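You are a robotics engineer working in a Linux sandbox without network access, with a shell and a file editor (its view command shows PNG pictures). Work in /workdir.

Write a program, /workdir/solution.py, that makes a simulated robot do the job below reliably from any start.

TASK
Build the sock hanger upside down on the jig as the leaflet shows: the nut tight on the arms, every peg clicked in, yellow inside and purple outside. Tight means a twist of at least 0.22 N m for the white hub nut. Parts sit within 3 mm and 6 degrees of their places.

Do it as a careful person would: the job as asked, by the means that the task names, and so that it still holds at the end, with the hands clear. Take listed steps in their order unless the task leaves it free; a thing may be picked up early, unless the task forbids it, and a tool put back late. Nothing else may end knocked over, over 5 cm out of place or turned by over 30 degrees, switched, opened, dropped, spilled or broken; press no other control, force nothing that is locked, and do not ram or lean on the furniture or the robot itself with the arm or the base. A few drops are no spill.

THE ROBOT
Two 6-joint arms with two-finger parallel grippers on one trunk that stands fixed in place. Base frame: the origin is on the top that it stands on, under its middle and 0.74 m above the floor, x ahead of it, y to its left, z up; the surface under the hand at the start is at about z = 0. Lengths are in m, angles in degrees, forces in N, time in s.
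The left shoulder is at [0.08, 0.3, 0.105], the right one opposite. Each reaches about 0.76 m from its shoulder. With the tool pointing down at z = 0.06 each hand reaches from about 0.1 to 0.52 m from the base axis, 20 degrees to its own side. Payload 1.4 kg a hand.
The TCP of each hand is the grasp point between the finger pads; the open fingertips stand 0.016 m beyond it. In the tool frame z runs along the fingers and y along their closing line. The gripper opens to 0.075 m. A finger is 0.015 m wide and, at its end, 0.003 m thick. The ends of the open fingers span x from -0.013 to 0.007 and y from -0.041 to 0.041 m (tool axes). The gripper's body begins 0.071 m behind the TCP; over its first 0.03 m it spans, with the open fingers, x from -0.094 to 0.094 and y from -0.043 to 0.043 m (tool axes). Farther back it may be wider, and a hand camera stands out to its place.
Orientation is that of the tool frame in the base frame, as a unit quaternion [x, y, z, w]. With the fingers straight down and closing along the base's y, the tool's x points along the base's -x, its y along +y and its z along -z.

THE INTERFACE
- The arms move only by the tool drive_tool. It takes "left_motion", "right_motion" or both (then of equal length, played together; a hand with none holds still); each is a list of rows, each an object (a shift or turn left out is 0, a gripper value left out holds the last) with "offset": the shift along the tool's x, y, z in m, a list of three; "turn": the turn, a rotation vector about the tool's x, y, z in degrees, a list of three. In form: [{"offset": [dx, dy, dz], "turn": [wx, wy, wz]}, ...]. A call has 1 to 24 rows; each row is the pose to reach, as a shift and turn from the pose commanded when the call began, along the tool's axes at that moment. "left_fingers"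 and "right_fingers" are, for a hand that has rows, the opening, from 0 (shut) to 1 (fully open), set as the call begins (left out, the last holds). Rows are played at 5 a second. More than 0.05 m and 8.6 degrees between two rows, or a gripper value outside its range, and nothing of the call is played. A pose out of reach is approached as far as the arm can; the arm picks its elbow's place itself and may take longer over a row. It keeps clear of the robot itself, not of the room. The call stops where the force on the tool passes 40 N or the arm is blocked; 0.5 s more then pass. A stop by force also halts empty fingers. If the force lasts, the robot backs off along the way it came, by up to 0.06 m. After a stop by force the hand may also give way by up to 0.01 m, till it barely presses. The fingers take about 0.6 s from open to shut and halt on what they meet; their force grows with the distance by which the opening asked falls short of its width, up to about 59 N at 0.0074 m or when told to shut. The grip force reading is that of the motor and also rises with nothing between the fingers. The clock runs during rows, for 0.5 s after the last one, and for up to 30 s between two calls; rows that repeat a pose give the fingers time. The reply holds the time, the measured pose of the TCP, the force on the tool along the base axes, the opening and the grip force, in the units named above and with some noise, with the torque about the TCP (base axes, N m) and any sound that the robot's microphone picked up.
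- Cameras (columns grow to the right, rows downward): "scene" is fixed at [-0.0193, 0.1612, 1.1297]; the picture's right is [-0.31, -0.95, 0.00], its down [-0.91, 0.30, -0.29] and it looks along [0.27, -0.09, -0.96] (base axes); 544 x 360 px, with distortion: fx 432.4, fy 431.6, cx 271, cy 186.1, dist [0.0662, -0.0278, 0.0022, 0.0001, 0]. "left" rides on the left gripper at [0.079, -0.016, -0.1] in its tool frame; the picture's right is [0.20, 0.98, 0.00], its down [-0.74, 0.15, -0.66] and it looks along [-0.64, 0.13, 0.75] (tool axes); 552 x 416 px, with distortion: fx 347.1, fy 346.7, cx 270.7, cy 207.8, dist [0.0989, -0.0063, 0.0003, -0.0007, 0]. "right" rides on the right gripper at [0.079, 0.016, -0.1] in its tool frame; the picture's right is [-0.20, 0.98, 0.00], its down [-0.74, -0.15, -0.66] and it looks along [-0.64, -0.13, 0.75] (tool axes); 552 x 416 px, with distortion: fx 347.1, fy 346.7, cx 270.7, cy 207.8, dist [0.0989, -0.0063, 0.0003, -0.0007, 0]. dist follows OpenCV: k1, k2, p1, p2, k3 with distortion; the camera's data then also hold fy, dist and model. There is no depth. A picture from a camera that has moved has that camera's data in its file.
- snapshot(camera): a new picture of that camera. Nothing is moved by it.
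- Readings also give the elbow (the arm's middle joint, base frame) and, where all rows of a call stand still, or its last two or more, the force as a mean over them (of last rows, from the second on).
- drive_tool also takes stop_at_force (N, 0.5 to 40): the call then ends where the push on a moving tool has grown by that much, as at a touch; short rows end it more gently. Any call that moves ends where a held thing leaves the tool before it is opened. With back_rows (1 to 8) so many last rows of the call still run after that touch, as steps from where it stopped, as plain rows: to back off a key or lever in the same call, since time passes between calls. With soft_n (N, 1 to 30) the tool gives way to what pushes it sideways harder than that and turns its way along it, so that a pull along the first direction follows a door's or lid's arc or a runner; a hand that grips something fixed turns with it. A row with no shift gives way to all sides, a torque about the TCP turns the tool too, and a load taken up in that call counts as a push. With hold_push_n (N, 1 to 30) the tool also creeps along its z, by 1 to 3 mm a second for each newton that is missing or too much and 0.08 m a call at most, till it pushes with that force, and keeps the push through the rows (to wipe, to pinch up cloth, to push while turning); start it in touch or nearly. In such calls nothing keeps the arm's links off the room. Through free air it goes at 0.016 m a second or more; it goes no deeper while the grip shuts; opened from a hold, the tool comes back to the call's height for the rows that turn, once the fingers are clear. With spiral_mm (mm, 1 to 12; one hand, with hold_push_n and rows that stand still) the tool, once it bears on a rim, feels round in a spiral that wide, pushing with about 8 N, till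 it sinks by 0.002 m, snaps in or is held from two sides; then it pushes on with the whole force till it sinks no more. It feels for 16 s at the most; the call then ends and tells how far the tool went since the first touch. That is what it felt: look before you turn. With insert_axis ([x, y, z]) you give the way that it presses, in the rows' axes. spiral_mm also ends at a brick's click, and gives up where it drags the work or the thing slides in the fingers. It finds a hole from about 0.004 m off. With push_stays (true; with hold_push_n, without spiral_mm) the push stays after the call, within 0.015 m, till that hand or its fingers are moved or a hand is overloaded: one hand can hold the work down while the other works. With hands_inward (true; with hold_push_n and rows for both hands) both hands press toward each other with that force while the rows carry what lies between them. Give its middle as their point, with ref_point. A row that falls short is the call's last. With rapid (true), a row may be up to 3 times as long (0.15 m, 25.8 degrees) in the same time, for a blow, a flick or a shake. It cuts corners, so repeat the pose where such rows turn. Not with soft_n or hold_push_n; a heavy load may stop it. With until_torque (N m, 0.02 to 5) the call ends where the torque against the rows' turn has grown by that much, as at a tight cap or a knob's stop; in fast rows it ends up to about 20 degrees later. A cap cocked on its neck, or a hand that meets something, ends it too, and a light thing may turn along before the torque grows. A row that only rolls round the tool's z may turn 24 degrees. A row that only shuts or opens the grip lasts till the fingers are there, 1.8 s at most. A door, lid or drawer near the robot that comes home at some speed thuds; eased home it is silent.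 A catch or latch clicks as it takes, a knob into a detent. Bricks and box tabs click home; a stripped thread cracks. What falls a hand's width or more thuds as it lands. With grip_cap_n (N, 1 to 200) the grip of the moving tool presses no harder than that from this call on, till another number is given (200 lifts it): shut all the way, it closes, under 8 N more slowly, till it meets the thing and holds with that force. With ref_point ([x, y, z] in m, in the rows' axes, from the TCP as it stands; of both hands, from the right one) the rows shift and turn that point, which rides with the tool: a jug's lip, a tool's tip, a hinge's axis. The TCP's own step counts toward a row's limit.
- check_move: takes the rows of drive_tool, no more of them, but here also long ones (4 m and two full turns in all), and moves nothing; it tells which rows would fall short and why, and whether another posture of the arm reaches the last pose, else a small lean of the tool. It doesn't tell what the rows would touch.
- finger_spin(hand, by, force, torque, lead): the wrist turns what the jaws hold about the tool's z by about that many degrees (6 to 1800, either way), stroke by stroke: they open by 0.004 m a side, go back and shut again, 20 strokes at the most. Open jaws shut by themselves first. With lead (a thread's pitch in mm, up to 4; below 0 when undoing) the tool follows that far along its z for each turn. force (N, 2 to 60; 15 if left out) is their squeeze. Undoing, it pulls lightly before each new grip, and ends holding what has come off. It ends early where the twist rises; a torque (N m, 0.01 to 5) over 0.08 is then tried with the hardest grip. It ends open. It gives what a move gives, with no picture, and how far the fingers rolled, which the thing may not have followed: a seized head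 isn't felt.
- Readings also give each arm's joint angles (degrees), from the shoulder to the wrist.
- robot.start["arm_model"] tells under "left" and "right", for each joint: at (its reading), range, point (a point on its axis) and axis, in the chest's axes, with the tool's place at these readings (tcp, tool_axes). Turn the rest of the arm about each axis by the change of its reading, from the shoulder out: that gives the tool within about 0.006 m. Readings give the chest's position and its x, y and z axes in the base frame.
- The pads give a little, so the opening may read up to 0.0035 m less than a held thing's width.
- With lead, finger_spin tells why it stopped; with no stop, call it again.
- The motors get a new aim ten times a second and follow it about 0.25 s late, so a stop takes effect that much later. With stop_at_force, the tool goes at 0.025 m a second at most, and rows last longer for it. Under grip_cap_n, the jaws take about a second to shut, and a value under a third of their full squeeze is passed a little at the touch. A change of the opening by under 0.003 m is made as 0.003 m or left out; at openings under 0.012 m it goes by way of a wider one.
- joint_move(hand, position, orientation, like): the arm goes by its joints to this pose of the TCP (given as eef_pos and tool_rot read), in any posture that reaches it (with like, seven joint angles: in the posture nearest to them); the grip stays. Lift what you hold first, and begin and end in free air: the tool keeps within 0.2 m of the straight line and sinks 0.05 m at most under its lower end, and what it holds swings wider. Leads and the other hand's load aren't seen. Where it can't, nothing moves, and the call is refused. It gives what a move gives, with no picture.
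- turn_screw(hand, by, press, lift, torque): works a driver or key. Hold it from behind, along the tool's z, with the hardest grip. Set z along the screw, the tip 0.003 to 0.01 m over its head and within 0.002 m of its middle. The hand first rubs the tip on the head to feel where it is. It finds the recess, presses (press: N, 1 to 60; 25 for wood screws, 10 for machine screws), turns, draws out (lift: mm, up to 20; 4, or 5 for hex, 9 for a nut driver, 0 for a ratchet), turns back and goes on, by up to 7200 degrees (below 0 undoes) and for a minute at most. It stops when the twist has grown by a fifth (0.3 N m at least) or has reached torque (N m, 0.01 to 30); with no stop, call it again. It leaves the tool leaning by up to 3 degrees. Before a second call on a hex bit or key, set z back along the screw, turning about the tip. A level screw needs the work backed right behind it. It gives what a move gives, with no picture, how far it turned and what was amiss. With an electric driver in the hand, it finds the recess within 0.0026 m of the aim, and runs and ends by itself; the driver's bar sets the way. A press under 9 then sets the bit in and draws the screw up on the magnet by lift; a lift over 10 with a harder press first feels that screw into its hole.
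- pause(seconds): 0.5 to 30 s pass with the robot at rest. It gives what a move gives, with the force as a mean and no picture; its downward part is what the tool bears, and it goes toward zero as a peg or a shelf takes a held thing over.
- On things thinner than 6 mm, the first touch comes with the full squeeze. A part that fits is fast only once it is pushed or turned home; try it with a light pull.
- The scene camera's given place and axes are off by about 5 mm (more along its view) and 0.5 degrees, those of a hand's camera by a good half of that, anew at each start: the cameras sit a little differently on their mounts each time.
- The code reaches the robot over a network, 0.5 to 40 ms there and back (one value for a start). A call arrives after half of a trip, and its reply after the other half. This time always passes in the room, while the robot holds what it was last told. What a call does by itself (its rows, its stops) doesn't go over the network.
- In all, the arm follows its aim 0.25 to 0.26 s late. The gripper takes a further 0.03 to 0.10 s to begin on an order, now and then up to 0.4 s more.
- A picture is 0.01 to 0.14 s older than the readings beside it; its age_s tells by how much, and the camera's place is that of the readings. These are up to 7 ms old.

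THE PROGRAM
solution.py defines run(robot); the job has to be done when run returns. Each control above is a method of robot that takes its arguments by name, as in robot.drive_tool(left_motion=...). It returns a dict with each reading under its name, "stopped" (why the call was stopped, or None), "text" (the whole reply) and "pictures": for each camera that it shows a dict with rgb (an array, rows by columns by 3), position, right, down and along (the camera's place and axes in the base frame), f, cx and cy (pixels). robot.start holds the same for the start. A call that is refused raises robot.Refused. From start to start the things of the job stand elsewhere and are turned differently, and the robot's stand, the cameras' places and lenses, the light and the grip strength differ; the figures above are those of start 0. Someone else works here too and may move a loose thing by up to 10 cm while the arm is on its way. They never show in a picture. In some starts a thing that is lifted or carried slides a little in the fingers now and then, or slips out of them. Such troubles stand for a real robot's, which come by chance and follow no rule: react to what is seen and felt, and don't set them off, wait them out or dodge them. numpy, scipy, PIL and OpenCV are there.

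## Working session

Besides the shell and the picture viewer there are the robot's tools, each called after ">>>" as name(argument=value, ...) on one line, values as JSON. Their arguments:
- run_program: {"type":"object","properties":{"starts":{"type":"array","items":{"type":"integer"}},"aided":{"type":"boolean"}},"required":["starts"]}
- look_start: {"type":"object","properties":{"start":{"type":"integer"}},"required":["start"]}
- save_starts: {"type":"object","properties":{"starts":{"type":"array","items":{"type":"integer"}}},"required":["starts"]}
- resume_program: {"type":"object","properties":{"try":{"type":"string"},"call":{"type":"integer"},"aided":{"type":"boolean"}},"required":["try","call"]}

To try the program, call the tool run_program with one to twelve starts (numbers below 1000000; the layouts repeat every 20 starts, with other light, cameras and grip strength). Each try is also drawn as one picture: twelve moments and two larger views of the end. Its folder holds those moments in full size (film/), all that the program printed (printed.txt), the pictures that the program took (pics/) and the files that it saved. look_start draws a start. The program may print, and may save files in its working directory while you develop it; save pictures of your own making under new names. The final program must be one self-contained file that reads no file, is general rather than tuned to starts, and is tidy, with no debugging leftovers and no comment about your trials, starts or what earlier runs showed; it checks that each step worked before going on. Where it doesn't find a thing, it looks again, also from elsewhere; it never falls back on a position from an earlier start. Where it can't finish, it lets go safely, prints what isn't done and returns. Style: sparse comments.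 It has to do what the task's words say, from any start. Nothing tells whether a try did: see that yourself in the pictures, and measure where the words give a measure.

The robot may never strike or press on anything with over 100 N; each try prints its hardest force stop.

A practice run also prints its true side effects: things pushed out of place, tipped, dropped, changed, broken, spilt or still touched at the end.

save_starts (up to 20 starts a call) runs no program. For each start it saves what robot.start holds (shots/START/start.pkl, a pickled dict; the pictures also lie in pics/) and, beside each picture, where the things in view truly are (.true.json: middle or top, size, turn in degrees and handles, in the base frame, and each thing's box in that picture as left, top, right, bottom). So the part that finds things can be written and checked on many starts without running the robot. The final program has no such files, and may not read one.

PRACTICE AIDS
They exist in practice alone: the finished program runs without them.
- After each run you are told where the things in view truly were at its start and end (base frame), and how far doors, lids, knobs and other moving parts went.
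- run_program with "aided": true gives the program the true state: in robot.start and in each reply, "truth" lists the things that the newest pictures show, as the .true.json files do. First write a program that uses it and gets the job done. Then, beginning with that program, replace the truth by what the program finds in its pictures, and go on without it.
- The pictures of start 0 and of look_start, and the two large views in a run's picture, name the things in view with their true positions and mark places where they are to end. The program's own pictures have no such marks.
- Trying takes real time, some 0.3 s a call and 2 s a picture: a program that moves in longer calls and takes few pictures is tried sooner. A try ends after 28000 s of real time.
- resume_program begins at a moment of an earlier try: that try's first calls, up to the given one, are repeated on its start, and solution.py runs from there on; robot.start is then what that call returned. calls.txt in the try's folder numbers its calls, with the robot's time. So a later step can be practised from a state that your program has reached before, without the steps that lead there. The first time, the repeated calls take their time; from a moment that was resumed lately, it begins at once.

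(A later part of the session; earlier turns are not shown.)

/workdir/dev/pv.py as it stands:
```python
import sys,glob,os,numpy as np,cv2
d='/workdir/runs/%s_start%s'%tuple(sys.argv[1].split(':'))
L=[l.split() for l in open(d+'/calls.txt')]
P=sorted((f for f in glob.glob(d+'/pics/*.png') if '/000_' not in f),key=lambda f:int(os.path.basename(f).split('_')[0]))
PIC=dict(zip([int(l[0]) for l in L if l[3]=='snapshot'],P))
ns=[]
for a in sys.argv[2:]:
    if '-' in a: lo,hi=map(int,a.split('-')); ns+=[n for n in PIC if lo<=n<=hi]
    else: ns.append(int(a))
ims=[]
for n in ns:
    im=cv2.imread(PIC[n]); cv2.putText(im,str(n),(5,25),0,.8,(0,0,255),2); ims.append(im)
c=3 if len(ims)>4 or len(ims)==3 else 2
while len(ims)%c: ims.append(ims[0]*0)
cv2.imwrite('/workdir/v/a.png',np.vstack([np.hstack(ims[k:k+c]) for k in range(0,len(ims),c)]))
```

```bash
cd /workdir; cat src/task.py
```

```text
# ----------------------------------------------------------------- the job

GRIP_PLAY = spread(0.6, 0.3, 0.6, 0.5, 2, 0.5)
SEAT_PLAY = {HUB: spread(0.4, 0.4, 0.1, 0.2, 0.2, 1), ARM: spread(0.4, 0.4, 0.1, 0.4, 0.2, 1.5),
             NUT: spread(0.3, 0.3, 3, 1, 1, 1), PEG: spread(0.3, 0.3, 0.2, 1, 1, 3)}
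RELEASE_PLAY = spread(0.7, 0.7, 1.2, 0.4, 1.5, 2)
SWING, TWIST = spread(0.1, 0.1, 0, 0, 0, 1.2), spread(0, 0, 0, 0, 0, 2.5)
ENTERED = {HUB: 0.004, ARM: 0.0028, NUT: 0.007, PEG: 0.0025}
MOUTH = 0.003, 0.0086  # how high a peg stands that is in its hole but not clicked in
TAPS = [0 * UP] * 2 + [0.002 * direction(yaw) for yaw in (0, 180, 60, 240, 120, 300)]
DRAG_FORCE, CLICK_FORCES = 3, np.arange(3, 34, 1.5).reshape(-1, 3)
NUT_START, PITCH, NUT_GAPE = 0.027, 0.002, 0.046
TIGHT = 0.5  # N m as read, which includes up to 0.15 of joint friction
FULL_GRIP, LIGHT_GRIP = 200, 14
STRAIGHT, HUB_PLAY, TWISTED = 0.6, 1.5, 3.0


class Builder:
    def __init__(self, robot):
        self.world = World(Belief())
        self.hands = left, right = [Hand(robot, self.world, side) for side in SIDE]
        left.other, right.other = right, left
        self.lookout = Lookout(self.world, self.hands)
        self.look, self.sight = self.lookout.look, self.lookout.sight
        self.tight = False

    def approach(self, part, hand, grasp):
        """Bring the open fingers up to a part, and return the pose at which they are to shut."""
        planned = part.pose

        def tool(back):
            if not part.known or differ(part.pose, planned, 0.008, 6):
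                raise Stale(f"the {part} lies otherwise than thought")
            return part.pose @ grasp.entry @ pose(None, (0, 0, -back))

        if not (part.parent or self.sight(part, [hand])):
            self.world.lose(part)
        hand.travel(tool(STANDOFF), grasp.opening)
        try:
            self.look(hand)
            hand.settle(tool(0.018), 0.0015)
            self.look(hand)
            return tool(0)
        except Setback:
            hand.back_off()
            raise

    def pick(self, part, hand, grasp):
        goal, rise = self.approach(part, hand, grasp), self.world.sunk(part) + HOVER
        width = grasp.opening
        try:
            hand.slide(goal, 0.005)
            hand.settle(goal, 0.002)
            if gap(hand.pose, goal)[0] > 0.005:
                raise Setback(f"the fingers did not get round the {part}")
            with contextlib.suppress(Setback):
                hand.set_fingers(grasp.width + 0.004)
            before = hand.pose
            width = hand.set_fingers(0.0, rows=4, grip_cap_n=FULL_GRIP)
            note("gripped", part, width, grasp.width, gap(hand.pose, goal))  # DEV
            if not -0.004 < width - grasp.width < 0.002:
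                raise Setback(f"the grip on the {part} failed")
        except Setback:
            hand.set_fingers(grasp.opening)
            part.unsettle(4)
            hand.back_off()
            if width < 0.002:
                self.world.lose(part)
            raise
        self.world.former_places.append(part.centre)
        part.hand_to(hand)
        slip = part.local @ grasp.tool
        slip = pose(rotation(rotvec(slip[:3, :3]) * (0, 1, 0)), slip[:3, 3] * (1, 0, 1))
        part.local = slip @ inv(grasp.tool)
        dragged = np.r_[(inv(before) @ hand.pose)[:3, 3], 0, 0, 0]
        part.loosen(GRIP_PLAY + np.outer(dragged, dragged) / 2, hand.pose)
        if grasp.entry is not grasp.tool:
            part.put(hand.pose @ inv(grasp.tool), SLIP + 4 * GRIP_PLAY, hand.pose, hand)
        hand.load = part
        part.held_in = hand.picture() if part.kind is PEG and grasp.entry is grasp.tool else None
        hand.slide(shifted(hand.pose, UP * rise), 0.005)
        # A peg's outline is easily mistaken among the others, so it is measured over its seat.
        if not part.held_in:
            self.look(hand)
        elif (view := hand.picture()).repeats(part.held_in, part):
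            part.held_in = view

    def drag(self, part, hand, start, end):
        """Press on a part with the shut fingertips and draw it along the table."""
        planned = part.pose
        hand.travel(shifted(start, 0.02 * UP), 0.0)
        self.look(hand)
        if not part.known or gap(part.pose, planned)[0] > 0.008:
            raise Stale(f"the {part} lies otherwise than thought")
        moved = apply(part.pose @ inv(planned), start[:3, 3]) - start[:3, 3]
        start, end = shifted(start, moved), shifted(end, moved)
        hand.settle(shifted(start, 0.008 * UP), 0.0015)
        shares = np.r_[[0] * 5, np.arange(0, 1, 0.005 / gap(start, end)[0]), [1] * 5]
        forces = DRAG_FORCE * np.interp(range(len(shares)), np.r_[0, 4, -4, -1] % len(shares),
                                        (0, 1, 1, 0))
        try:
            hand.push([between(start, end, share) for share in shares],
                      apply(hand.pose, TIP), forces)
        finally:
            part.lay(shifted(part.pose, (hand.pose - start)[:3, 3] * (1, 1, 0)), 10, 15)
            self.world.lose(part)
            hand.slide(shifted(hand.pose, 0.02 * UP))
        self.look(hand)

    def hover(self, part, hand, seat):
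        """Hold the part over its seat, high enough for the camera to see how it is held."""
        room = Room(hand)
        tools = [shifted(seat.pose, UP * (seat.depth + HOVER * k)) @ inv(part.local)
                 for k in range(1, 7)]
        hand.travel(min(tools, key=lambda T: (
            self.world.obscured(hand, T) + 3 * T[2, 3] + (room.pose_clearance(T) < 0.002))))
        self.watch(hand, seat)

    def insert(self, part, hand, seat):
        """Lower the part into its seat; where it lands on the rim, try again close by."""
        def tool(height):
            if differ(part.local, grip, 0.015, 15):
                raise Stale(f"the {part} has slid in the fingers")
            return shifted(seat.pose, aside + height * UP) @ inv(part.local)

        def miss():
            return part.pose[:3, 3] - seat.pose[:3, 3]

        grip, clicks, presses, last = part.local, seat.clicks, [5, 6, 7], np.inf
        hand.sounds = ""
        for tap, aside in enumerate(TAPS @ about(UP, heading(hand.pose[:3, 0])).T):
            hand.slide(tool(seat.depth + 0.005), 0.005)
            if tap % 3 == 2:
                part.held_in = None
            self.watch(hand, seat)
            hand.settle(tool(seat.depth + 0.004), 0.0006 if seat.depth else 0.002)
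            for aim in np.arange(miss()[2] - 0.015, -0.015, -0.015).clip(0):
                hand.slide(tool(aim), 0.003)
                if miss()[2] > aim + 0.005:
                    break
            if not seat.depth:
                return True
            hand.push(tool(max(miss()[2] - 0.005, 0)), part.pose[:3, 3],
                      [2.5] * (len(SHAKE) - 2) + [1, 1], shake=True)
            self.watch(hand, seat)
            note("down", aside * 1000, miss() * 1000)  # DEV
            height = miss()[2]
            on_rim = height > seat.depth or abs(height - last) < 0.0004
            if clicks and MOUTH[0] < height < MOUTH[1] and math.hypot(*miss()[:2]) < 0.004:
                self.click(hand, shifted(tool(0), (miss() - aside) * (1, 1, 0)), presses.pop(0))
                on_rim = True
            if "snap" in hand.sounds if clicks else height < ENTERED[part.kind]:
                return True
            if part.kind is PEG and on_rim and 0.001 < abs(seat.depth - miss()[2]) < 0.009:
                self.world.touch(part, seat.holder, seat.depth - miss()[2])
            if not presses or height < -0.003:
                break
            last = miss()[2]
            hand.slide(shifted(hand.pose, UP * max(seat.depth + 0.004 - last, 0.003)), 0.005)
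        return False

    def watch(self, hand, seat):
        """Look at a seat, bearing in mind that a mounted arm swings at a touch."""
        if seat.holder.kind is ARM:
            seat.holder.loosen(SWING)
        return self.look(hand)

    def click(self, hand, T, stages):
        """Press the held peg ever harder until it snaps in."""
        peg = hand.load
        with contextlib.suppress(Setback):
            for forces in CLICK_FORCES[:stages]:
                hand.push(T, peg.pose[:3, 3], forces)
                if "snap" in hand.sounds or hand.thrust() > 30:
                    break
            top = forces[-1]
            hand.push(T, peg.pose[:3, 3], [top + 1, *np.linspace(top + 2, 1, 7), 1])
        if hand.thrust() > 7:
            hand.relax()
        note("click", forces[-1], hand.sounds.count("snap"))  # DEV

    def set_down(self, part, hand, seat):
        grip = part.local
        self.hover(part, hand, seat)
        if differ(part.local, grip, 0.004, 4):
            raise Stale(f"the {part} has slid in the fingers")
        try:
            if not self.insert(part, hand, seat):
                raise Setback(f"the {part} does not go in")
        except Setback:
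            if hand.load:
                part.loosen(SLIP / 4, hand.pose)
                rise = seat.depth + HOVER + seat.pose[2, 3] - part.pose[2, 3]
                hand.slide(shifted(hand.pose, UP * max(rise, 0.005)), 0.005)
            seat.holder.unsettle(1.0)
            hand.doubt(0.03)
            raise
        hand.load = part.held_in = None
        part.hand_to(seat.holder)
        if seat.depth:
            part.loosen(RELEASE_PLAY)
        else:
            part.lay(seat.pose, 4, 5)
        if part.kind is PEG and seat.depth:
            self.seat(part, seat)
        opening = hand.posture.opening + LET_GO
        if not seat.steady:
            self.topple(part, hand)
        hand.set_fingers(opening)
        hand.back_off()
        view = self.watch(hand, seat)
        if seat.depth and part.kind is not PEG:
            self.confirm(part, seat, view)

    def topple(self, part, hand):
        """Ease the grip on a part that stands on an edge, and draw it over towards the hand."""
        hand.push(hand.pose, hand.pose[:3, 3], [1, 2, 2.5])
        self.world.lose(part)
        hand.set_fingers(hand.posture.opening + LET_GO / 2)
        hand.slide(shifted(hand.pose, -0.025 * hand.pose[:3, 2] * (1, 1, 0)), 0.002)

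    def seat(self, part, seat):
        part.put(seat.pose, SEAT_PLAY[part.kind], parent=seat.holder)
        part.seat = seat if seat.final else None

    def confirm(self, part, seat, view=None):
        """Count a part as mounted once it is seen to sit in its seat."""
        if not (view and part.seen_in is view or part.known and self.sight(part)):
            self.world.lose(part)
            raise Setback(f"the {part} is not in its place")
        shift, turn = gap(part.pose, seat.pose)[0], angle(part.pose[:3, 0], seat.pose[:3, 0])
        note("seated", part, (part.pose - seat.pose)[:3, 3] * 1000, turn)  # DEV
        if shift > ENTERED[part.kind] + 0.001 or turn > (2.5 if part.kind is ARM else 6):
            raise Setback(f"the {part} sits askew")
        self.seat(part, seat)

    def install(self, part, seats, shunned, failures):
        """Bring a part to one of the seats, putting it down on the way as often as needed."""
        move = None
        for _ in range(14):
            self.lookout.search([part], 8)
            if not part.known:
                raise Setback(f"the {part} was not found")
            planner, last = Planner(self.hands, part, shunned), move
            stops = last.stops if last else []
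            weary = planner.held and not last and failures in (2, 4, 6)
            move = (weary and planner.rest_at(planner.rests()) or planner.roll_over()
                    or planner.best(seats, stops) or planner.held and planner.unload(stops))
            if not move:
                self.make_reachable(part, planner, failures)
                continue
            note("move", part, move)  # DEV
            if planner.held and last and last.seat.final and not move.seat.final:
                shunned.append((last.hand, last.grasp))
            try:
                if planner.held:
                    self.set_down(part, move.hand, move.seat)
                else:
                    self.pick(part, move.hand, move.grasp)
            except Stale:
                note("stale", sys.exc_info()[1])  # DEV
                continue
            except Setback:
                shunned.append((move.hand, move.grasp))
                raise
            if part.seat:
                return
        raise Setback(f"the {part} does not stay as it is put")

    def make_reachable(self, part, planner, failures):
        """Drag a part that can't be gripped; before it comes to that, see how it really lies."""
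        drag = (failures > 1 and not part.parent and part.dragged < 14
                and planner.drag(0.05 * (failures < 4)))
        note("drag", drag and ((drag.end - drag.start)[:3, 3], gap(drag.start, drag.end)[1], drag.cost))  # DEV
        if drag:
            part.dragged += 1
            with contextlib.suppress(Stale):
                self.drag(part, drag.hand, drag.start, drag.end)
            return
        part.clearest = 0.0
        if not (planner.held or self.sight(part)):
            self.world.lose(part)
        raise Setback(f"the {part} can't be reached")

    def fill(self, parts, places):
        """Fill each place, a list of equally good seats, with one of the parts."""
        world = self.world
        shunned, failures = {part: [] for part in parts}, dict.fromkeys(parts, 0)
        while free := [part for part in parts if not part.seat]:
            empty = [place for place in places if not any(
                part.seat and gap(part.pose, place[0].pose)[0] < 0.01 for part in parts)]
            part, ready = free[0], [hand.load for hand in self.hands if hand.load]
            try:
                if not ready:
                    self.lookout.search(free, 3 if any(part.known for part in free) else 12)
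                    rank = {part: failures[part] // 2 - (world.support(part.centre) > 0.05)
                            for part in free if part.known}
                    ready = [part for part in rank if rank[part] == min(rank.values())]
                if not ready:
                    raise Setback(f"the {part} was not found")
                part, seats = next_pair(self.hands, ready, empty)
                self.install(part, seats, shunned[part], failures[part])
            except Setback:
                note("setback", sys.exc_info()[1])  # DEV
                failures[part] += 1
                if failures[part] > 8:
                    raise

    def recheck(self, parts):
        """Look at the mounted parts once more; those that have left their seats count as loose."""
        for part in parts:
            seat, part.seat = part.seat, None
            part.loosen(RELEASE_PLAY)
            with contextlib.suppress(Setback):
                self.confirm(part, seat)
        return all(part.seat for part in parts)

    def nut_height(self):
        return (inv(self.world.hub.pose) @ self.world.nut.pose)[2, 3]

    def about_stud(self, T, deg):
        """The pose T after it has been screwed down with the nut by so many degrees."""
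        hub = self.world.hub.pose
        return shifted(spun(T, hub[:3, 2], -deg, hub[:3, 3]), -UP * PITCH * deg / 360)

    def swing(self, hand, start, first, last, push=0.0, **options):
        turns = np.linspace(first, last, int(abs(last - first) / 7) + 2)[1:]
        hand.push([self.about_stud(start, deg) for deg in turns], self.world.nut.centre,
                  [push] * len(turns), **options)

    def stroke_plan(self):
        """The hand, its grip on the nut and the sweep of the longest turning stroke."""
        world, options = self.world, []
        turns = np.arange(0, 720, 10)
        drop = self.nut_height() - ARM_HEIGHT / 1000
        for hand, lean in itertools.product(self.hands, range(-40, 41, 10)):
            room = Room(hand, [world.nut, world.hub])
            grasp = next(pinches((0, 0, 0), direction(90), -UP, [lean], 34.4, floor=8))
            grips = [flat(0, 0, 0, -deg) @ grasp.tool for deg in turns[:36]]
            fine = [all(hand.solve(U)[1] > 4 for U in (T, T @ flat(0, 0, -STANDOFF, 0)))
                    and room.pose_clearance(shifted(T, -drop * UP), NUT_GAPE) > 0.002
                    for T in world.nut.pose @ grips] * 2
            for k, grip in enumerate(grips):
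                sweep = min(10 * (fine[k:] + [False]).index(False) - 10, 165)
                options.append((sweep - 1.5 * abs(lean), hand, grip, sweep))
        _, hand, grip, sweep = max(options, key=lambda option: (option[3] > 20, option[0]))
        if sweep <= 20:
            raise Setback("the nut can't be reached for turning")
        return hand, grip, sweep

    def stroke(self, hand, start, sweep, firm):
        """Turn the nut until it resists; a firm stroke goes in small steps, up to full torque."""
        hand.set_fingers(0.0, rows=4, grip_cap_n=FULL_GRIP if firm else LIGHT_GRIP)
        if not firm:
            with contextlib.suppress(Setback):
                self.swing(hand, start, 0, sweep, 1.0, until_torque=0.12)
                return False
            return True
        deg, torques, tight = 0, np.zeros(1), False
        while deg < sweep and not tight:
            deg += np.interp(torques[-1], (0.2, TIGHT), (3, 1))
            hand.push(self.about_stud(start, deg), self.world.nut.centre, [1, 1])
            torques = np.append(torques, hand.reply[f"{hand.side}_moment"][2])
            # A weak grip slips round the nut a little short of the full torque.
            tight = sum(torques >= TIGHT) >= 3 or sum(torques >= 0.8 * TIGHT) >= 12
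        note("torques", torques)  # DEV
        hand.push(self.about_stud(start, deg - torques[-1] * 6), self.world.nut.centre, [1, 1])
        return tight

    def screw(self):
        """Run the nut down onto the arms and tighten it."""
        nut, firm = self.world.nut, False
        hand, grip, sweep = self.stroke_plan()
        hand.travel(nut.pose @ grip @ flat(0, 0, -STANDOFF, 0), NUT_GAPE)
        self.look(hand)
        for _ in range(8 + 3200 // sweep):
            start = nut.pose @ grip
            hand.slide(start, 0.005)
            hand.settle(start, 0.001)
            try:
                resisted = self.stroke(hand, start, sweep, firm)
            finally:
                hand.set_fingers(NUT_GAPE)
            self.swing(hand, start, wrap(heading(start[:3, 1]) - heading(hand.pose[:3, 1])), 0)
            hand.resync()
            nut.loosen(spread(0.1, 0.1, 1.5, 0.3, 0.3, 0))
            self.look(hand)
            note("stroke", sweep, firm, resisted, self.nut_height())  # DEV
            if firm and resisted:
                break
            firm = resisted
        else:
            raise Setback("the nut does not come tight")
        hand.back_off()
        note("tight", self.nut_height())  # DEV
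        if self.nut_height() > ARM_HEIGHT / 1000 + 0.002:
            raise Setback("the nut binds above the arms")
        self.tight = True

    def skew(self, part):
        """How many degrees a part is turned in its seat; an arm is judged by its outer hole."""
        turn = inv(part.seat.local) @ part.local if part.kind is ARM else pose(part.local[:3, :3])
        return wrap(heading(apply(turn, (PEG_HOLES["purple"] / 1000, 0, 0))), 60)

    def strays(self):
        """How far (mm) each outer hole lies off its line, by the hub and by the jig."""
        own = np.radians([self.skew(arm) for arm in self.world.arms]) * PEG_HOLES["purple"]
        shared = math.radians(self.skew(self.world.hub)) * (PIN_RADIUS + PEG_HOLES["purple"])
        return np.array([own, own + shared])

    def gauge(self, arm):
        self.world.hub.loosen(SEAT_PLAY[HUB] / 10)
        arm.loosen(SWING)
        self.sight(arm)
        note("swung", self.skew(arm), self.skew(self.world.hub))  # DEV
        return self.skew(arm)

    @contextlib.contextmanager
    def holding(self, peg):
        """Hold a mounted peg lightly for a while; gives the hand and its pose."""
        move = Planner(self.hands, peg).plan([Seat(peg, np.eye(4), 0.0, True)])
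        if move is None:
            raise Setback(f"a {peg} can't be reached")
        hand, grasp = move.hand, move.grasp
        aim = self.approach(peg, hand, grasp)
        try:
            hand.slide(aim, 0.005)
            hand.settle(aim, 0.001)
            hand.set_fingers(0.0, rows=4, grip_cap_n=LIGHT_GRIP)
            yield hand, aim
        finally:
            self.world.hub.loosen(SEAT_PLAY[HUB])
            peg.loosen(TWIST)
            hand.set_fingers(grasp.opening)
            hand.back_off()

    def steer(self, peg, hub_skew, arm_skew):
        """Take an outer peg and swing it until the hub and its arm stand at these angles."""
        hub, arm = self.world.hub, peg.parent
        with self.holding(peg) as (hand, aim):
            goal = spun(aim, UP, arm_skew - self.skew(arm), arm.pose[:3, 3])
            goal = spun(goal, UP, hub_skew - self.skew(hub), hub.pose[:3, 3])
            way = arm.pose[:3, 1] * np.sign(arm.pose[:3, 1] @ (goal - aim)[:3, 3])
            for _ in range(8):
                left = way @ (goal - hand.pose)[:3, 3]
                if left < 0.0002:
                    break
                aim = pose(goal[:3, :3], aim[:3, 3] + way * np.clip(left, 0.001, 0.0025))
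                hand.trace([aim])
            hand.slide(hand.pose)

    def untwist(self, peg):
        """Measure a peg that may stand twisted in its hole, and turn it into line with its arm."""
        for _ in range(3):
            doubt = math.degrees(math.sqrt(self.world.belief.relative(peg, peg.parent)[1][5, 5]))
            if abs(self.skew(peg)) + 1.5 * doubt < TWISTED:
                break
            peg.loosen(TWIST / 4)
            self.sight(peg)
            note("twist", peg, doubt, self.skew(peg))  # DEV
            if abs(self.skew(peg)) < TWISTED:
                break
            with contextlib.suppress(Setback), self.holding(peg) as (hand, aim):
                hand.slide(spun(aim, UP, -self.skew(peg), peg.pose[:3, 3]))
                self.seat(peg, peg.seat)
            self.gauge(peg.parent)

    def straighten(self, pegs):
        """Swing the pegs' arms into line with the hub, aiming past it by what they spring back."""
        lead = 0.4
        for peg, attempt in itertools.product(pegs, range(3)):
            skew = self.skew(peg.parent)
            if abs(skew) > STRAIGHT + 0.15 * attempt:
                way = -np.sign(skew)  # the hub turns to the end of its play before the arm gives
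                play = max(HUB_PLAY, way * self.skew(self.world.hub))
                with contextlib.suppress(Setback):
                    self.steer(peg, way * play, way * lead)
                    lead = np.clip(lead - 0.6 * way * self.gauge(peg.parent), 0, 1.5)

    def square(self, pegs):
        """Turn the whole star into line with the jig."""
        for peg in pegs[:3]:
            own, total = self.strays()
            if abs(total.min() + total.max()) < 1.2:
                break
            best = -math.degrees((own.min() + own.max()) / 2 / (PIN_RADIUS + PEG_HOLES["purple"]))
            with contextlib.suppress(Setback):
                self.steer(peg, best, self.skew(peg.parent))
            self.gauge(peg.parent)

    def align(self):
        outer = [peg for peg in self.world.pegs if peg.colour == "purple"]
        for limit in (1.6, 2.0, 2.3, 2.6):
            for peg in outer:
                self.gauge(peg.parent)
            for peg in self.world.pegs:
                self.untwist(peg)
            note("strays", self.strays().ravel())  # DEV
            if abs(self.strays()).max() < limit:
                return
            self.straighten(outer)
            self.square(sorted(outer, key=lambda peg: abs(self.skew(peg.parent))))
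        for peg in outer:
            self.gauge(peg.parent)

    def mount(self, parts, places):
        for _ in range(3):
            self.fill(parts, places)
            if self.recheck(parts):
                return
        self.fill(parts, places)

    def build(self):
        world = self.world
        self.lookout.survey()
        self.lookout.calibrate()
        # Tightening turns the hub to the end of its play, so it is set down halfway there.
        self.fill([world.hub], [[Seat(world.jig, flat(0, 0, JIG_TOP / 1000, yaw - 0.7), 0.058, True)
                                 for yaw in (0, 180)]])
        self.mount(world.arms, [
            [Seat(world.hub, flat(*direction(yaw) * PIN_RADIUS / 1000, yaw), 0.009, True)]
            for yaw in range(0, 360, 60)])
        self.fill([world.nut], [[Seat(world.hub, flat(0, 0, NUT_START, yaw), 0.014, True)
                                 for yaw in range(0, 360, 15)]])
        note("mark")  # DEV
        for attempt in itertools.count(1):
            try:
                if not self.tight:
                    self.screw()
                break
            except Setback:
                note("setback", sys.exc_info()[1])  # DEV
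                if attempt > 2:
                    raise
        for part in (world.hub, *world.arms):
            part.loosen(SEAT_PLAY[part.kind])
        for colour, x in PEG_HOLES.items():
            self.fill([peg for peg in world.pegs if peg.colour == colour], [
                [Seat(arm, flat(x / 1000, 0, ARM_HEIGHT / 1000, yaw), STEM / 1000, True)
                 for yaw in (0, 180)] for arm in world.arms])
        note("mark")  # DEV
        self.align()

    def withdraw(self):
        """Put down whatever is held and take the hands away."""
        for hand in self.hands * 3:
            with contextlib.suppress(Setback):
                if hand.load and (move := Planner(self.hands, hand.load).unload()):
                    self.set_down(hand.load, hand, move.seat)
                hand.park()

    def undone(self):
        faults = [f"{part} not mounted" for part in self.world.parts if not part.seat]
        if self.tight:
            faults += ["arm out of line"] * sum(abs(self.strays()).max(0) > 3)
            faults += [f"{peg} twisted" for peg in self.world.pegs
                       if peg.seat and abs(self.skew(peg)) > 6]
        else:
            faults.append("nut not tight")
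        return [f"{faults.count(fault)} x {fault}" for fault in dict.fromkeys(faults)]


def run(robot):
    builder = Builder(robot)
    DEV["builder"] = builder  # DEV
    try:
        builder.build()
    except (Setback, ValueError) as trouble:
        print(f"Stopped: {trouble}.")
    finally:
        builder.withdraw()
    if undone := builder.undone():
        print(f"Not done: {', '.join(undone)}.")
    else:
        print(f"The sock hanger is built, true to {abs(builder.strays()).max():.1f} mm.")
```

```bash
cd /workdir; cat src/motion.py
```

```text
# ------------------------------------------------------------------ motion

STAND = Shape([lathe([(58, 0), (58, 50), (45, 130)], n=10), box(-120, 30, -30, 30, 0, 700),
               *(lathe([(42, 0), (42, 75)], 60, y, 10) for y in (-300, 300)),
               *(box(20, 90, y - 100, y + 100, 0, 3) for y in (-300, 300))], step=3)
WALL = Shape([box(0, 900, -1500, 1500, 0, 1500)], step=500)
LEVERS = np.radians([0.5, 0.45, 0.4, 0.28, 0.2, 0.14])
PARKED = np.array([-50.0, -15.0, 100.0, 70.0, 90.0, 0.0])
FRICTION_LAG = np.array([0.15, 0.15, 0.22, 0.16, 0.16, 0.22])
SHAKE = np.outer(np.linspace(0.6, 0, 10) * (-1) ** np.arange(10), (1, 1, -1, 1, -1, 1))
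STANDOFF, WIDE_OPEN = 0.03, 0.075
COMPLIANCE = np.array([0.74, 0.77, 0.74, 6.2, 7.0, 6.0])  # degrees per N m


def span(turns):
    """About how far the hand goes when the joints turn by so much."""
    return np.linalg.norm(turns * LEVERS, axis=-1)


@functools.lru_cache(maxsize=None)
def hand_shape(side, opening_mm):
    y = -16 * SIDE[side]
    fingers = [(solid + (0, opening_mm / 2, 0)) * (1, s, 1)
               for solid in FINGER_SOLIDS for s in (1, -1)]
    return Shape([*fingers, box(-99, 8, -47, 47, -103, -59), box(62, 99, y - 19, y + 19, -123, -84),
                  lathe([(35, -205), (35, -103)], x=-44, n=8),
                  box(-10, 62, y - 14, y + 14, -126, -97)], step=1.0)


class Room:
    """All that one arm has to keep clear of, as it is known just now."""

    def __init__(self, hand, skip=()):
        self.hand, world, other = hand, hand.world, hand.other
        items = [(thing.kind.shape, thing.pose, 0.005 * (thing is world.leaflet))
                 for thing in world.present() if thing not in (*skip, hand.load)]
        parked, self.other_links = other.links(PARKED)
        items += [(STAND, np.eye(4), 0.0), (other.shape(), parked, 0.04)]
        if world.leaflet.known:
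            items.append((WALL, world.wall(), 0.0))
        self.items = [(shape, inv(T), apply(T, shape.probes), extra) for shape, T, extra in items]
        self.centres = np.array([apply(T, shape.centre) for shape, T, _ in items])
        self.radii = np.array([shape.radius + extra for shape, _, extra in items])

    def clearance(self, shape, T, cap=0.02):
        back, probes = inv(T), apply(T, shape.probes)
        least = min(cap, probes[:, 2].min())
        bounds = shape.distance(apply(back, self.centres)) - self.radii
        for k in np.flatnonzero(bounds < cap):
            obstacle, into, points, extra = self.items[k]
            least = min(least, obstacle.clearance(apply(into, probes), cap + extra) - extra,
                        shape.clearance(apply(back, points), cap + extra) - extra)
        return least

    def sift(self, tools, opening):
        """A quick, rough test of many tool poses: False where the hand has no room."""
        fine = self.hand.solve(tools)[1] > 4
        pts = apply_each(tools[fine], self.hand.shape(opening).probes[::9])
        hit = pts[..., 2] < 0
        for (obstacle, into, _, _), centre, radius in zip(self.items, self.centres, self.radii):
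            if (np.linalg.norm(tools[fine, :3, 3] - centre, axis=1) < radius + 0.22).any():
                local = apply(into, pts)
                near = ((local > obstacle.low - 0.003) & (local < obstacle.high + 0.003)).all(-1)
                hit[near] |= obstacle.distance(local[near]) < 0.003
        fine[fine] = ~hit.any(1)
        return fine

    def own_clearance(self, tool, links):
        """How far the hand, opened wide, stays from its own upper arm."""
        own = apply(inv(tool), links[:4, None]) - self.hand.shape(WIDE_OPEN).probes
        return (np.linalg.norm(own, axis=2).min(1) - LINK_RADII[:4]).min()

    def can_press(self, T, point, force):
        """Whether the robot takes a command that lies far enough beyond T to press so hard."""
        q = self.hand.solve(T)[0]
        q = q + self.hand.strain(q, point, -force * UP)
        return ((q > JOINT_LOW) & (q < JOINT_HIGH)).all() and (
            self.own_clearance(*self.hand.links(q)) > -0.008)

    def link_clearance(self, links, tool):
        shape = self.hand.shape(WIDE_OPEN)
        apart = np.linalg.norm(links[:, None] - self.other_links, axis=2) - LINK_RADII
        near = shape.distance(apply(inv(tool), self.other_links))
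        least = min((apart.min(1) - LINK_RADII).min() - 0.02, (near - LINK_RADII).min() - 0.02,
                    self.own_clearance(tool, links) - 0.008)
        moving, radii = links[2:], LINK_RADII[2:]
        bounds = np.linalg.norm(moving[:, None] - self.centres, axis=2) - self.radii
        for k in np.flatnonzero(bounds.min(0) < 0.07):
            obstacle, into, _, extra = self.items[k]
            least = min(least, (obstacle.distance(apply(into, moving)) - radii).min() - extra)
        return least

    def pose_clearance(self, T, opening=None, loaded=True):
        q, room = self.hand.solve(T)
        return self.arm_clearance(q, opening, loaded, T) if room > 1 else -1.0

    def arm_clearance(self, q, opening=None, loaded=True, T=None):
        shape, load = self.hand.shape(opening), self.hand.load
        tool, links = self.hand.links(q)
        tool = tool if T is None else T
        least = self.clearance(shape, tool)
        if load and loaded:
            least = min(least, self.clearance(load.kind.shape, tool @ load.local))
        return least if least < -0.005 else min(least, self.link_clearance(links, tool))

    def route(self, start, goal):
        """Waypoints in joint space; the way may be as tight as its ends only near to them."""
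        ends = np.array([start, goal])
        tight = np.array([self.arm_clearance(q) for q in ends]) - 0.001

        def passable(a, b, margin=0.012):
            count = math.ceil(span(b - a) / 0.012) + 1
            order = np.argsort(np.arange(1, count + 1) * 0.618034 % 1) + 0.5
            return all(self.arm_clearance(q)
                       >= min(margin, (tight + 0.2 * (span(q - ends) - 0.03).clip(0)).min())
                       for q in a + np.outer(order / count, b - a))

        if passable(start, goal):
            return [goal]
        return self._hop(ends, passable) or self._burrow(ends, passable)

    def _hop(self, ends, passable):
        """The shortest way through a roadmap whose edges are checked as they are needed."""
        nodes = np.array([*ends, *(q for end in ends for q in self._detours(end, 42)
                                   if passable(q, q))])
        lengths, checked = span(nodes[:, None] - nodes) + 0.05, set()
        for _ in range(600):
            cost, before = dijkstra(lengths, indices=1, return_predecessors=True)
            if np.isinf(cost[0]):
                break
            path = [0]
            while path[-1] != 1:
                path.append(before[path[-1]])
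            for a, b in zip(path, path[1:]):
                if (a, b) not in checked and not passable(nodes[a], nodes[b]):
                    lengths[a, b] = lengths[b, a] = 0
                    break
                checked.add((a, b))
            else:
                return list(nodes[path[1:]])
        return None

    def _burrow(self, ends, passable):
        """A way through narrows, from random trees of short steps that grow until they meet."""
        trees = [[[end]] for end in ends]
        aims = [q for end in ends for q in self._detours(end, 900)]
        for aim in self.hand.world.rng.permutation(aims):
            reached = []
            for tree in trees:
                path = tree[span([branch[-1] for branch in tree] - aim).argmin()]
                for q in np.linspace(path[-1], aim, int(span(aim - path[-1]) / 0.02) + 2)[1:]:
                    if not passable(path[-1], q, 0.006):
                        break
                    tree.append(path := [*path, q])
                else:
                    reached.append(path)
            if len(reached) == 2:
                return reached[0][1:] + reached[1][-2::-1]
        raise Setback("no clear way")

    def _detours(self, q, count):
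        hand, rng = self.hand, self.hand.world.rng
        tool = hand.links(q)[0]
        out = direction(-SIDE[hand.side] * q[0])
        poses = [shifted(tool, d * way) for d in (0.02, 0.05, 0.1) for way in (UP, -tool[:3, 2])]
        poses += [shifted(tool, (0.04 + yaw % 60 / 700) * direction(yaw) + z * UP)
                  for yaw in range(0, 360, 30) for z in (0.01, 0.1)]
        for k in range(count):
            size = rng.uniform(0.2, 1) * (k < 30 or k % 2)
            T = spun(tool, np.cross(out, UP), size * rng.uniform(-10, 45), tool[:3, 3])
            T = spun(T, UP, rng.normal(0, 40) * (k > 30), tool[:3, 3])
            poses.append(shifted(T, size * 0.17 * UP + rng.normal(0, 0.04, 3) * (1, 1, size)))
        joints, room = hand.solve(np.array(poses))
        tucked = [(q[0], *arm, 90, roll) for arm in ((-10, 100, 65), (5, 80, 60), (0, 75, 40))
                  for roll in (q[5], 0)]
        return [*np.array(tucked), *joints[room > 2]][:count]


class Hand(Linkage):
    """Drives one arm to true poses."""

    def __init__(self, robot, world, side):
        super().__init__(world.belief, side)
        self.robot, self.world = robot, world
        self.reply, self.sounds = robot.start, ""
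        self.read(robot.start)
        self.command = self.posture.joints

    def shape(self, opening=None):
        opening = self.posture.opening if opening is None else opening
        return hand_shape(self.side, math.ceil(opening * 500) * 2)

    def solve(self, T):
        return inverse(self.side, inv(self.base) @ T, self.bias)

    def joints_for(self, T):
        q, room = self.solve(T)
        if room < 0:
            raise Setback("out of reach")
        return q + self.bias - self.bias_at(q)

    def call(self, control, **arguments):
        try:
            self.reply = getattr(self.robot, control)(**arguments)
        except self.robot.Refused as refusal:
            raise Setback(str(refusal)) from refusal
        self.read(self.reply)
        self.sounds += str(self.reply.get("heard", ""))
        return self.reply

    def play(self, path, opening=None, **options):
        """Play joint positions as rows."""
        if opening is not None:
            options[f"{self.side}_fingers"] = float(np.clip(opening / WIDE_OPEN, 0, 1))
        for first in range(0, len(path), 24):
            back = inv(forward(self.side, self.command))
            moves = [back @ forward(self.side, q) for q in path[first:first + 24]]
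            options[f"{self.side}_motion"] = [
                {"offset": move[:3, 3].tolist(), "turn": np.degrees(rotvec(move[:3, :3])).tolist()}
                for move in moves]
            reply = self.call("drive_tool", **options)
            self.command = path[first:first + 24][-1]
            short = next((key for key in reply if "reach" in key), None)
            trouble = reply["stopped"] or short
            note("play", self, trouble)  # DEV
            if short:
                self.relax()
            elif trouble:
                self.command = self.posture.joints
            if self.load and self.posture.opening < 0.002:
                trouble = f"the {self.load} slipped out"
                self.world.lose(self.load)
                self.load = None
            if trouble:
                raise Setback(trouble)

    def rows(self, start, goal):
        for count in itertools.count(1):
            path = np.linspace(start, goal, count + 1)
            poses = [forward(self.side, q) for q in path]
            if not any(differ(A, B, 0.035, 7.5) for A, B in zip(poses, poses[1:])):
                return list(path[1:])

    def resync(self):
        """Command the pose outright; rows are relative, so their small errors add up."""
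        T = forward(self.side, self.command)
        with contextlib.suppress(Setback):
            self.call("joint_move", hand=self.side, position=T[:3, 3].tolist(),
                      orientation=Rotation.from_matrix(T[:3, :3]).as_quat().tolist(),
                      like=list(self.reply[f"{self.side}_joint angles"]))

    def relax(self):
        """Command the pose that the hand has, until it no longer presses on anything."""
        for _ in range(5):
            self.command = self.posture.joints
            self.resync()
            self.call("pause", seconds=0.5)
            note("relax", self.thrust())  # DEV
            if self.thrust() < 3:
                break

    def thrust(self):
        force = self.reply.get(f"{self.side}_mean force", self.reply[f"{self.side}_ft_force"])
        return np.linalg.norm(force)

    def travel(self, goal, opening=None):
        """Go to a pose or to joint angles by a way that touches nothing."""
        if goal is not PARKED:
            self.other.park()
        goal = self.joints_for(goal) if np.ndim(goal) == 2 else np.array(goal, float)
        if opening is not None and abs(opening - self.posture.opening) > 0.002:
            self.free_fingers(opening)
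        path = [self.command]
        for q in Room(self).route(self.posture.joints, goal):
            path += [*self.rows(path[-1], q), q]
        self.play(path[1:])
        self.resync()

    def free_fingers(self, opening):
        """Set the opening, after drawing back as far as it takes to have room for that."""
        room, widths = Room(self), np.linspace(self.posture.opening, opening, 3)[1:]
        for rise in (0.0, 0.03, 0.06, 0.1):
            for T in (self.pose @ flat(0, 0, -rise, 0), shifted(self.pose, rise * UP)):
                if all(room.pose_clearance(T, width) > 0.005 for width in widths):
                    if rise:
                        self.travel(T)
                    return self.set_fingers(opening, 1)
        self.park()
        return self.set_fingers(opening, 1)

    def park(self):
        if abs(self.posture.joints - PARKED).max() > 3:
            self.travel(PARKED)

    def slide(self, T, pace=0.01, opening=None, **options):
        """Go straight to a nearby pose, leading each joint by the lag that friction causes."""
        distance, turn = gap(self.pose, T)
        count = math.ceil(max(distance / pace, turn / 5, 0.1))
        self.trace([between(self.pose, T, (k + 1) / count) for k in range(count)],
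                   opening, **options)

    def back_off(self):
        for distance in (STANDOFF, STANDOFF / 2):
            with contextlib.suppress(Setback):
                return self.slide(self.pose @ pose(None, (0, 0, -distance)), 0.006)
        return None

    def trace(self, poses, opening=None, **options):
        last, path = self.posture.joints, [self.command]
        lead = np.clip((self.command - last) / FRICTION_LAG, -1, 1)
        for q in map(self.joints_for, poses):
            lead, last = np.clip(lead + (q - last) / 0.05, -1, 1), q
            path += self.rows(path[-1], q + lead * FRICTION_LAG)
        self.play(path[1:] + path[-1:], opening, **options)

    def strain(self, q, point, force):
        """How far the command has to lie beyond q for the soft joints to push at a point."""
        _, points, axes = chain(self.side, q + self.bias)
        J = twists(apply(self.base, points) - point, axes @ self.base[:3, :3].T)
        return COMPLIANCE * np.degrees(J[:3].T @ force)

    def push(self, poses, point, forces, shake=False, **options):
        """Go through the poses, or stay at one, pressing straight down with each force in turn."""
        path, point = [self.command], apply(inv(self.pose), point)
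        for k, T in enumerate(np.broadcast_to(poses, (len(forces), 4, 4))):
            q = self.joints_for(T) + shake * SHAKE[min(k, len(SHAKE) - 1)]
            path += self.rows(path[-1], q + self.strain(q, apply(T, point), -forces[k] * UP))
        self.play(path[1:], **options)

    def settle(self, T, tolerance=0.0006):
        """Shake the joints about a pose, ever less, so that friction leaves them in the middle."""
        for attempt in range(4):
            q = self.joints_for(T)
            if attempt:
                self.command = q + np.clip((self.posture.joints - q) / 2, -0.3, 0.3)
            self.play(self.rows(self.command, q) + list(q + SHAKE * (1 + attempt / 5)))
            note("settle", (T - self.pose)[:3, 3] * 1000)  # DEV
            if np.linalg.norm((T - self.pose)[:3, 3] * (1, 1, 0.15)) < tolerance:
                break

    def sees(self, T, pts):
        """Which points the camera would have in view, past the hand and its load, from T."""
        pts, eye = apply(inv(T), pts), self.camera.local[:3, 3]
        x, y, z = apply(inv(self.camera.local), pts).T
        shown = (abs(x) < 0.7 * z) & (abs(y) < 0.53 * z)
        for thing in filter(None, (*self.parts, self.load)):
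            back = inv(thing.local)
            shown &= ~thing.kind.shape.blocks(apply(back, eye), apply(back, pts))
        return shown

    def set_fingers(self, opening, rows=2, **options):
        self.play([self.command] * rows, opening, **options)
        return self.posture.opening

    def picture(self):
        return View(self.robot.snapshot(camera=self.side)["pictures"][self.side], self)
```

View /workdir/runs/055_start313/film.png

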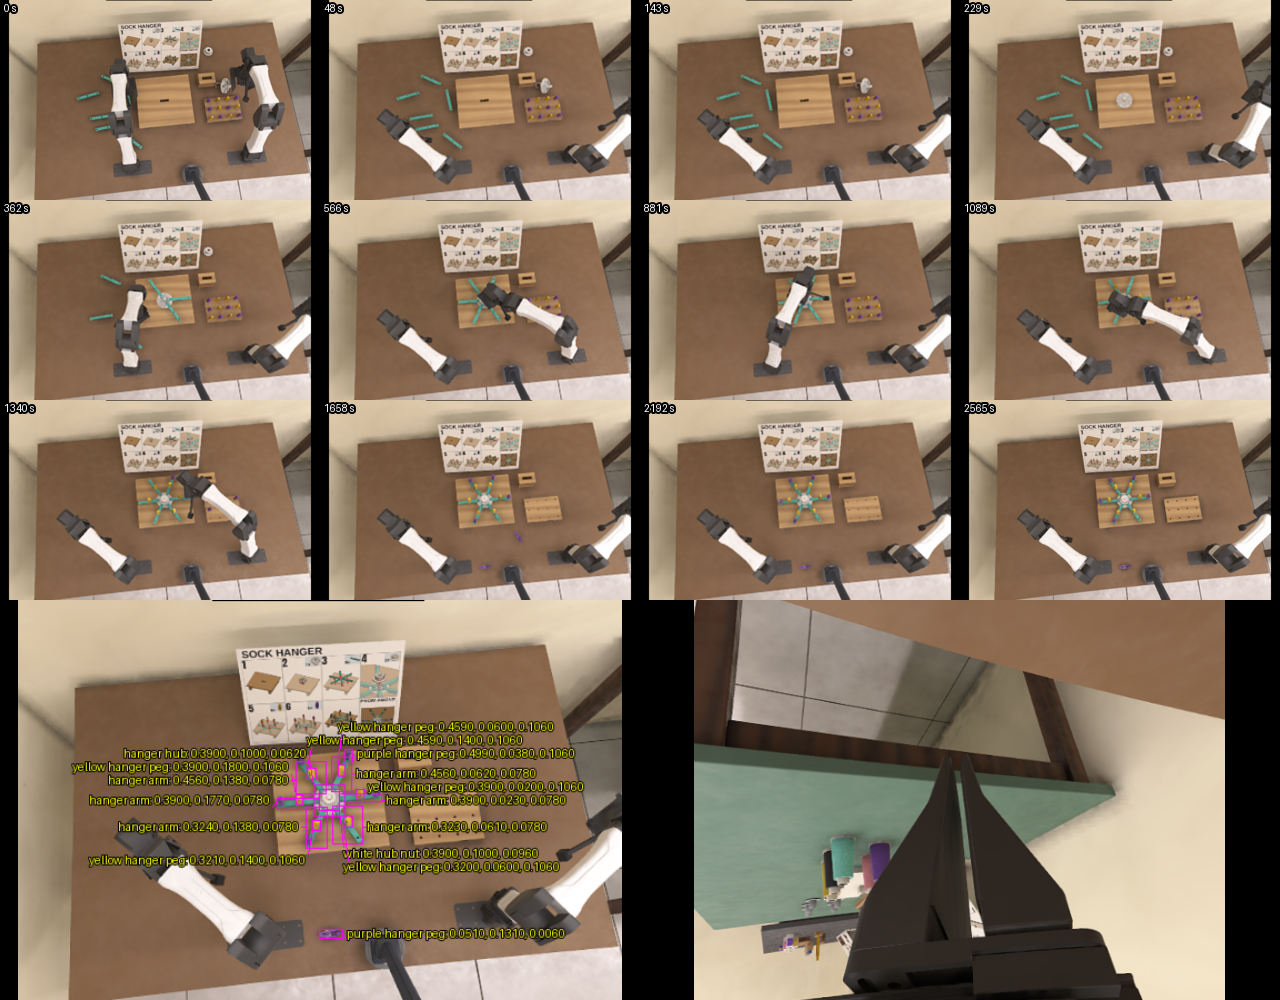

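```bash
cd /workdir; awk '{print $4}' runs/055_start313/calls.txt | sort | uniq -c; head -5 runs/055_start313/calls.txt; cd dev; python tl.py 055:313 850 1435 | fold -w 3000
```

```text
    897 drive_tool
    215 joint_move
    323 snapshot
1 2.0 s drive_tool
2 2.8 s joint_move
3 4.7 s drive_tool
4 5.5 s joint_move
5 7.9 s drive_tool
 3.0 1.7 2.6 [853 l 495,149,142] 1.3 1.2 1.1 2.4 1.2 1.7 [860 l 485,143,165] 4.6 J 1.0 3.0 J [866 r 354,-290,77] 2.9 [868 r 360,-291,65] 1.7 2.7 1.2 1.5 [873 r 370,-291,49] 1.8 [875 r 371,-291,69] 5.9 J [878 r 285,151,147] 1.3 [880 r 290,150,142] 3.0 1.7 2.7 [884 r 287,153,132] 1.4 1.2 1.1 2.4 1.5 1.8 [891 r 281,141,149] 4.6 J [894 r 379,-154,85] 3.0 [896 r 377,-148,71] 1.8 2.8 0.9 1.6 [901 r 377,-142,55] 1.8 [903 r 378,-143,75] 3.4 J [906 r 284,27,151] 1.3 [908 r 282,31,142] 3.0 2.7 1.8 2.5 [913 r 282,31,134] 1.3 1.2 1.1 1.1 1.0 1.8 [920 r 271,26,152] 5.4 J 1.0 3.4 J [926 r 303,-312,105] 1.1 2.9 J [930 r 300,-299,66] 2.8 [932 r 299,-299,52] 1.6 2.7 1.2 1.5 1.4 [938 r 300,-298,45] 6.2 J [941 r 96,77,38] 1.2 [943 r 94,76,31] 2.9 1.1 1.1 1.8 [948 r 97,75,55] 6.3 1.7 J 0.9 4.3 J [955 l 103,91,143] 1.0 2.1 J [959 l 120,39,56] 2.8 2.8 2.7 2.8 [964 l 116,23,46] 4.0 0.9 1.8 30.9 J 0.9 2.8 J [973 l 64,43,52] 1.4 1.4 J [977 l 74,45,110] 2.5 J [980 l 141,0,144] 35.2 J 1.0 4.0 J [986 r 186,-67,49] 2.9 5.3 2.6 1.1 [991 r 158,45,52] 34.9 J 0.9 5.9 1.0 J [998 l 143,13,54] 2.9 5.4 0.9 1.5 [1003 l 121,-55,57] 35.3 1.0 J 4.5 J [1009 r 136,-25,51] 2.8 5.4 0.9 1.4 [1014 r 156,45,51] 35.4 J 6.1 1.0 J [1020 l 140,11,59] 2.8 5.4 0.9 1.2 [1025 l 118,-59,59] 35.4 2.3 J 4.4 J [1031 r 138,-29,52] 2.8 5.4 0.9 1.2 [1036 r 154,40,50] 31.6 J [1039 r 151,-1,50] 2.8 4.4 1.3 [1043 r 152,42,49] 35.3 0.8 J 5.4 J [1049 l 129,-21,57] 2.8 5.4 0.7 1.2 [1054 l 72,-73,54] 1.5 3.0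 J [1058 l 134,-33,97] 15.4 J [1061 l 135,-26,111] 1.1 6.3 1.7 J [1066 l 118,-43,57] 2.8 [1068 l 117,-44,45] 1.6 2.8 1.3 1.5 1.4 [1074 l 120,-42,36] 5.8 J [1077 l 23,-147,42] 1.2 [1079 l 22,-148,34] 2.9 1.1 1.2 1.7 [1084 l 20,-146,57] 8.5 2.4 J 1.3 4.2 J [1091 r 101,-126,73] 1.0 1.2 J [1095 r 65,-117,51] 2.8 [1097 r 58,-117,41] 1.6 2.8 1.1 1.6 [1102 r 49,-117,25] 1.4 [1104 r 49,-118,36] 6.1 J [1107 r 324,-147,67] 1.3 [1109 r 321,-146,58] 2.9 2.8 1.7 2.6 [1114 r 321,-147,44] 1.2 1.7 [1117 r 298,-160,57] 3.6 J 1.0 5.6 2.6 J [1124 l 313,-157,101] 2.8 [1126 l 313,-162,89] 1.6 2.8 1.2 1.5 [1131 l 316,-167,70] 1.8 [1133 l 317,-165,92] 5.9 J [1136 l 384,215,155] 1.3 [1138 l 383,216,146] 2.9 2.8 1.7 2.6 [1143 l 383,215,138] 1.3 1.2 1.1 1.2 2.3 1.0 1.8 [1151 l 373,214,158] 1.3 J 0.9 2.8 J [1157 l 320,96,217] 2.2 J [1160 l 362,220,208] 2.3 J [1163 l 445,101,219] 2.5 J [1166 l 284,197,203] 2.9 J [1169 l 351,12,229] 2.5 J [1172 l 437,177,216] 2.2 J [1175 l 312,79,180] 4.0 J [1178 l 264,24,218] 3.9 J [1181 l 229,10,217] 4.5 J 1.0 4.0 J [1187 r 314,-25,169] 4.3 J 1.0 5.3 J [1193 l 271,18,164] 2.9 [1195 l 271,14,151] 1.7 2.8 2.7 1.0 1.1 1.8 1.1 J 2.0 3.1 J [1207 l 259,25,215] 2.2 J [1210 l 281,39,222] 2.3 J [1213 l 276,58,218] 5.5 J [1216 l 311,79,181] 4.1 J [1219 l 264,23,218] 1.2 3.0 J [1223 l 379,214,161] 2.9 [1225 l 383,216,147] 1.7 2.8 2.3 1.0 0.9 1.0 0.9 1.0 1.0 1.1 1.8 1.1 J 2.0 1.5 J [1242 l 372,179,175] 1.1 3.4 J [1246 l 484,32,168] 2.9 [1248 l 489,29,158] 1.7 2.8 2.3 1.0 0.9 1.0 1.0 0.9 0.9 1.2 1.8 1.1 J 2.3 4.4 J [1
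265 l 445,100,219] 1.2 4.5 J [1269 l 483,29,168] 2.9 [1271 l 488,25,159] 1.7 2.7 2.4 1.0 0.9 1.0 0.9 1.0 1.1 1.8 1.1 J 1.8 2.2 J [1287 l 419,57,179] 1.2 3.1 J [1291 l 275,146,163] 3.0 [1293 l 275,144,150] 1.9 2.7 2.4 0.9 1.0 0.9 1.0 0.9 1.2 1.7 1.2 J 1.7 3.6 J [1309 l 285,199,203] 1.2 3.7 J [1313 l 365,-47,164] 3.0 [1315 l 368,-49,152] 1.8 2.7 2.4 0.9 1.0 0.9 1.0 0.9 1.0 1.0 1.1 1.9 5.9 1.1 J 2.6 4.4 J [1334 l 351,15,229] 1.3 3.9 J [1338 l 484,34,170] 2.9 [1340 l 490,30,155] 1.7 2.8 2.5 1.0 0.9 1.2 1.7 1.2 J 1.9 2.9 J [1353 l 423,31,177] 1.1 3.8 J [1357 l 498,169,160] 3.0 [1359 l 498,161,150] 1.7 2.8 2.7 2.4 0.9 1.0 0.9 1.2 1.8 1.1 J 2.5 4.6 J [1374 l 439,178,214] 1.2 4.2 J [1378 l 273,145,161] 3.1 [1380 l 275,143,151] 1.8 2.7 2.4 0.9 1.0 1.2 1.7 1.2 J 1.8 2.4 J [1393 l 329,153,176] 5.0 J [1396 l 320,96,217] 2.3 J [1399 l 349,169,217] 2.5 J [1402 l 444,99,219] 2.2 J [1405 l 338,161,165] 2.4 J [1408 l 354,14,229] 2.4 J [1411 l 438,178,217] 2.2 J [1414 l 312,81,181] 4.0 J [1417 l 265,25,217] 3.8 J [1420 l 231,10,216] 4.5 J 4.0 J [1425 r 315,-24,170] 2.6 J [1428 r 504,-36,156] 4.7 J 3.2 J [1433 l 473,232,179] 3.4 J
```

```bash
cd /workdir; python - <<'E'
import cv2,numpy as np
d='runs/055_start313/film/'
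ims=[cv2.imread(d+f) for f in ('08_1340s.png','09_1658s.png','10_2192s.png','11_2565s.png')]
print(ims[0].shape)
cv2.imwrite('v/b.png',np.vstack([np.hstack(ims[:2]),np.hstack(ims[2:])]))
E
awk '$1%20==0{printf "%s:%s ",$1,$2}' runs/055_start313/calls.txt; cd dev; python pv.py 055:313 901 903 906 908 913 920 926 930 932
```

```text
(400, 640, 3)
20:23.7 40:43.6 60:66.9 80:120.7 100:152.3 120:181.4 140:217.7 160:248.4 180:277.3 200:308.0 220:341.9 240:369.5 260:401.9 280:430.8 300:460.8 320:493.1 340:516.2 360:547.9 380:582.7 400:639.4 420:685.3 440:733.4 460:782.4 480:841.4 500:881.4 520:901.9 540:931.1 560:963.9 580:994.1 600:1025.5 620:1053.2 640:1081.8 660:1110.8 680:1139.0 700:1171.3 720:1205.1 740:1231.9 760:1266.8 780:1298.3 800:1325.0 820:1351.2 840:1385.9 860:1413.2 880:1443.2 900:1475.5 920:1500.5 940:1534.8 960:1564.5 980:1622.6 1000:1728.8 1020:1828.0 1040:1927.5 1060:2007.8 1080:2039.9 1100:2073.2 1120:2102.8 1140:2137.4 1160:2161.2 1180:2187.0 1200:2222.5 1220:2250.5 1240:2278.1 1260:2303.7 1280:2334.1 1300:2361.4 1320:2390.8 1340:2423.1 1360:2452.9 1380:2485.6 1400:2515.6 1420:2538.0 
```

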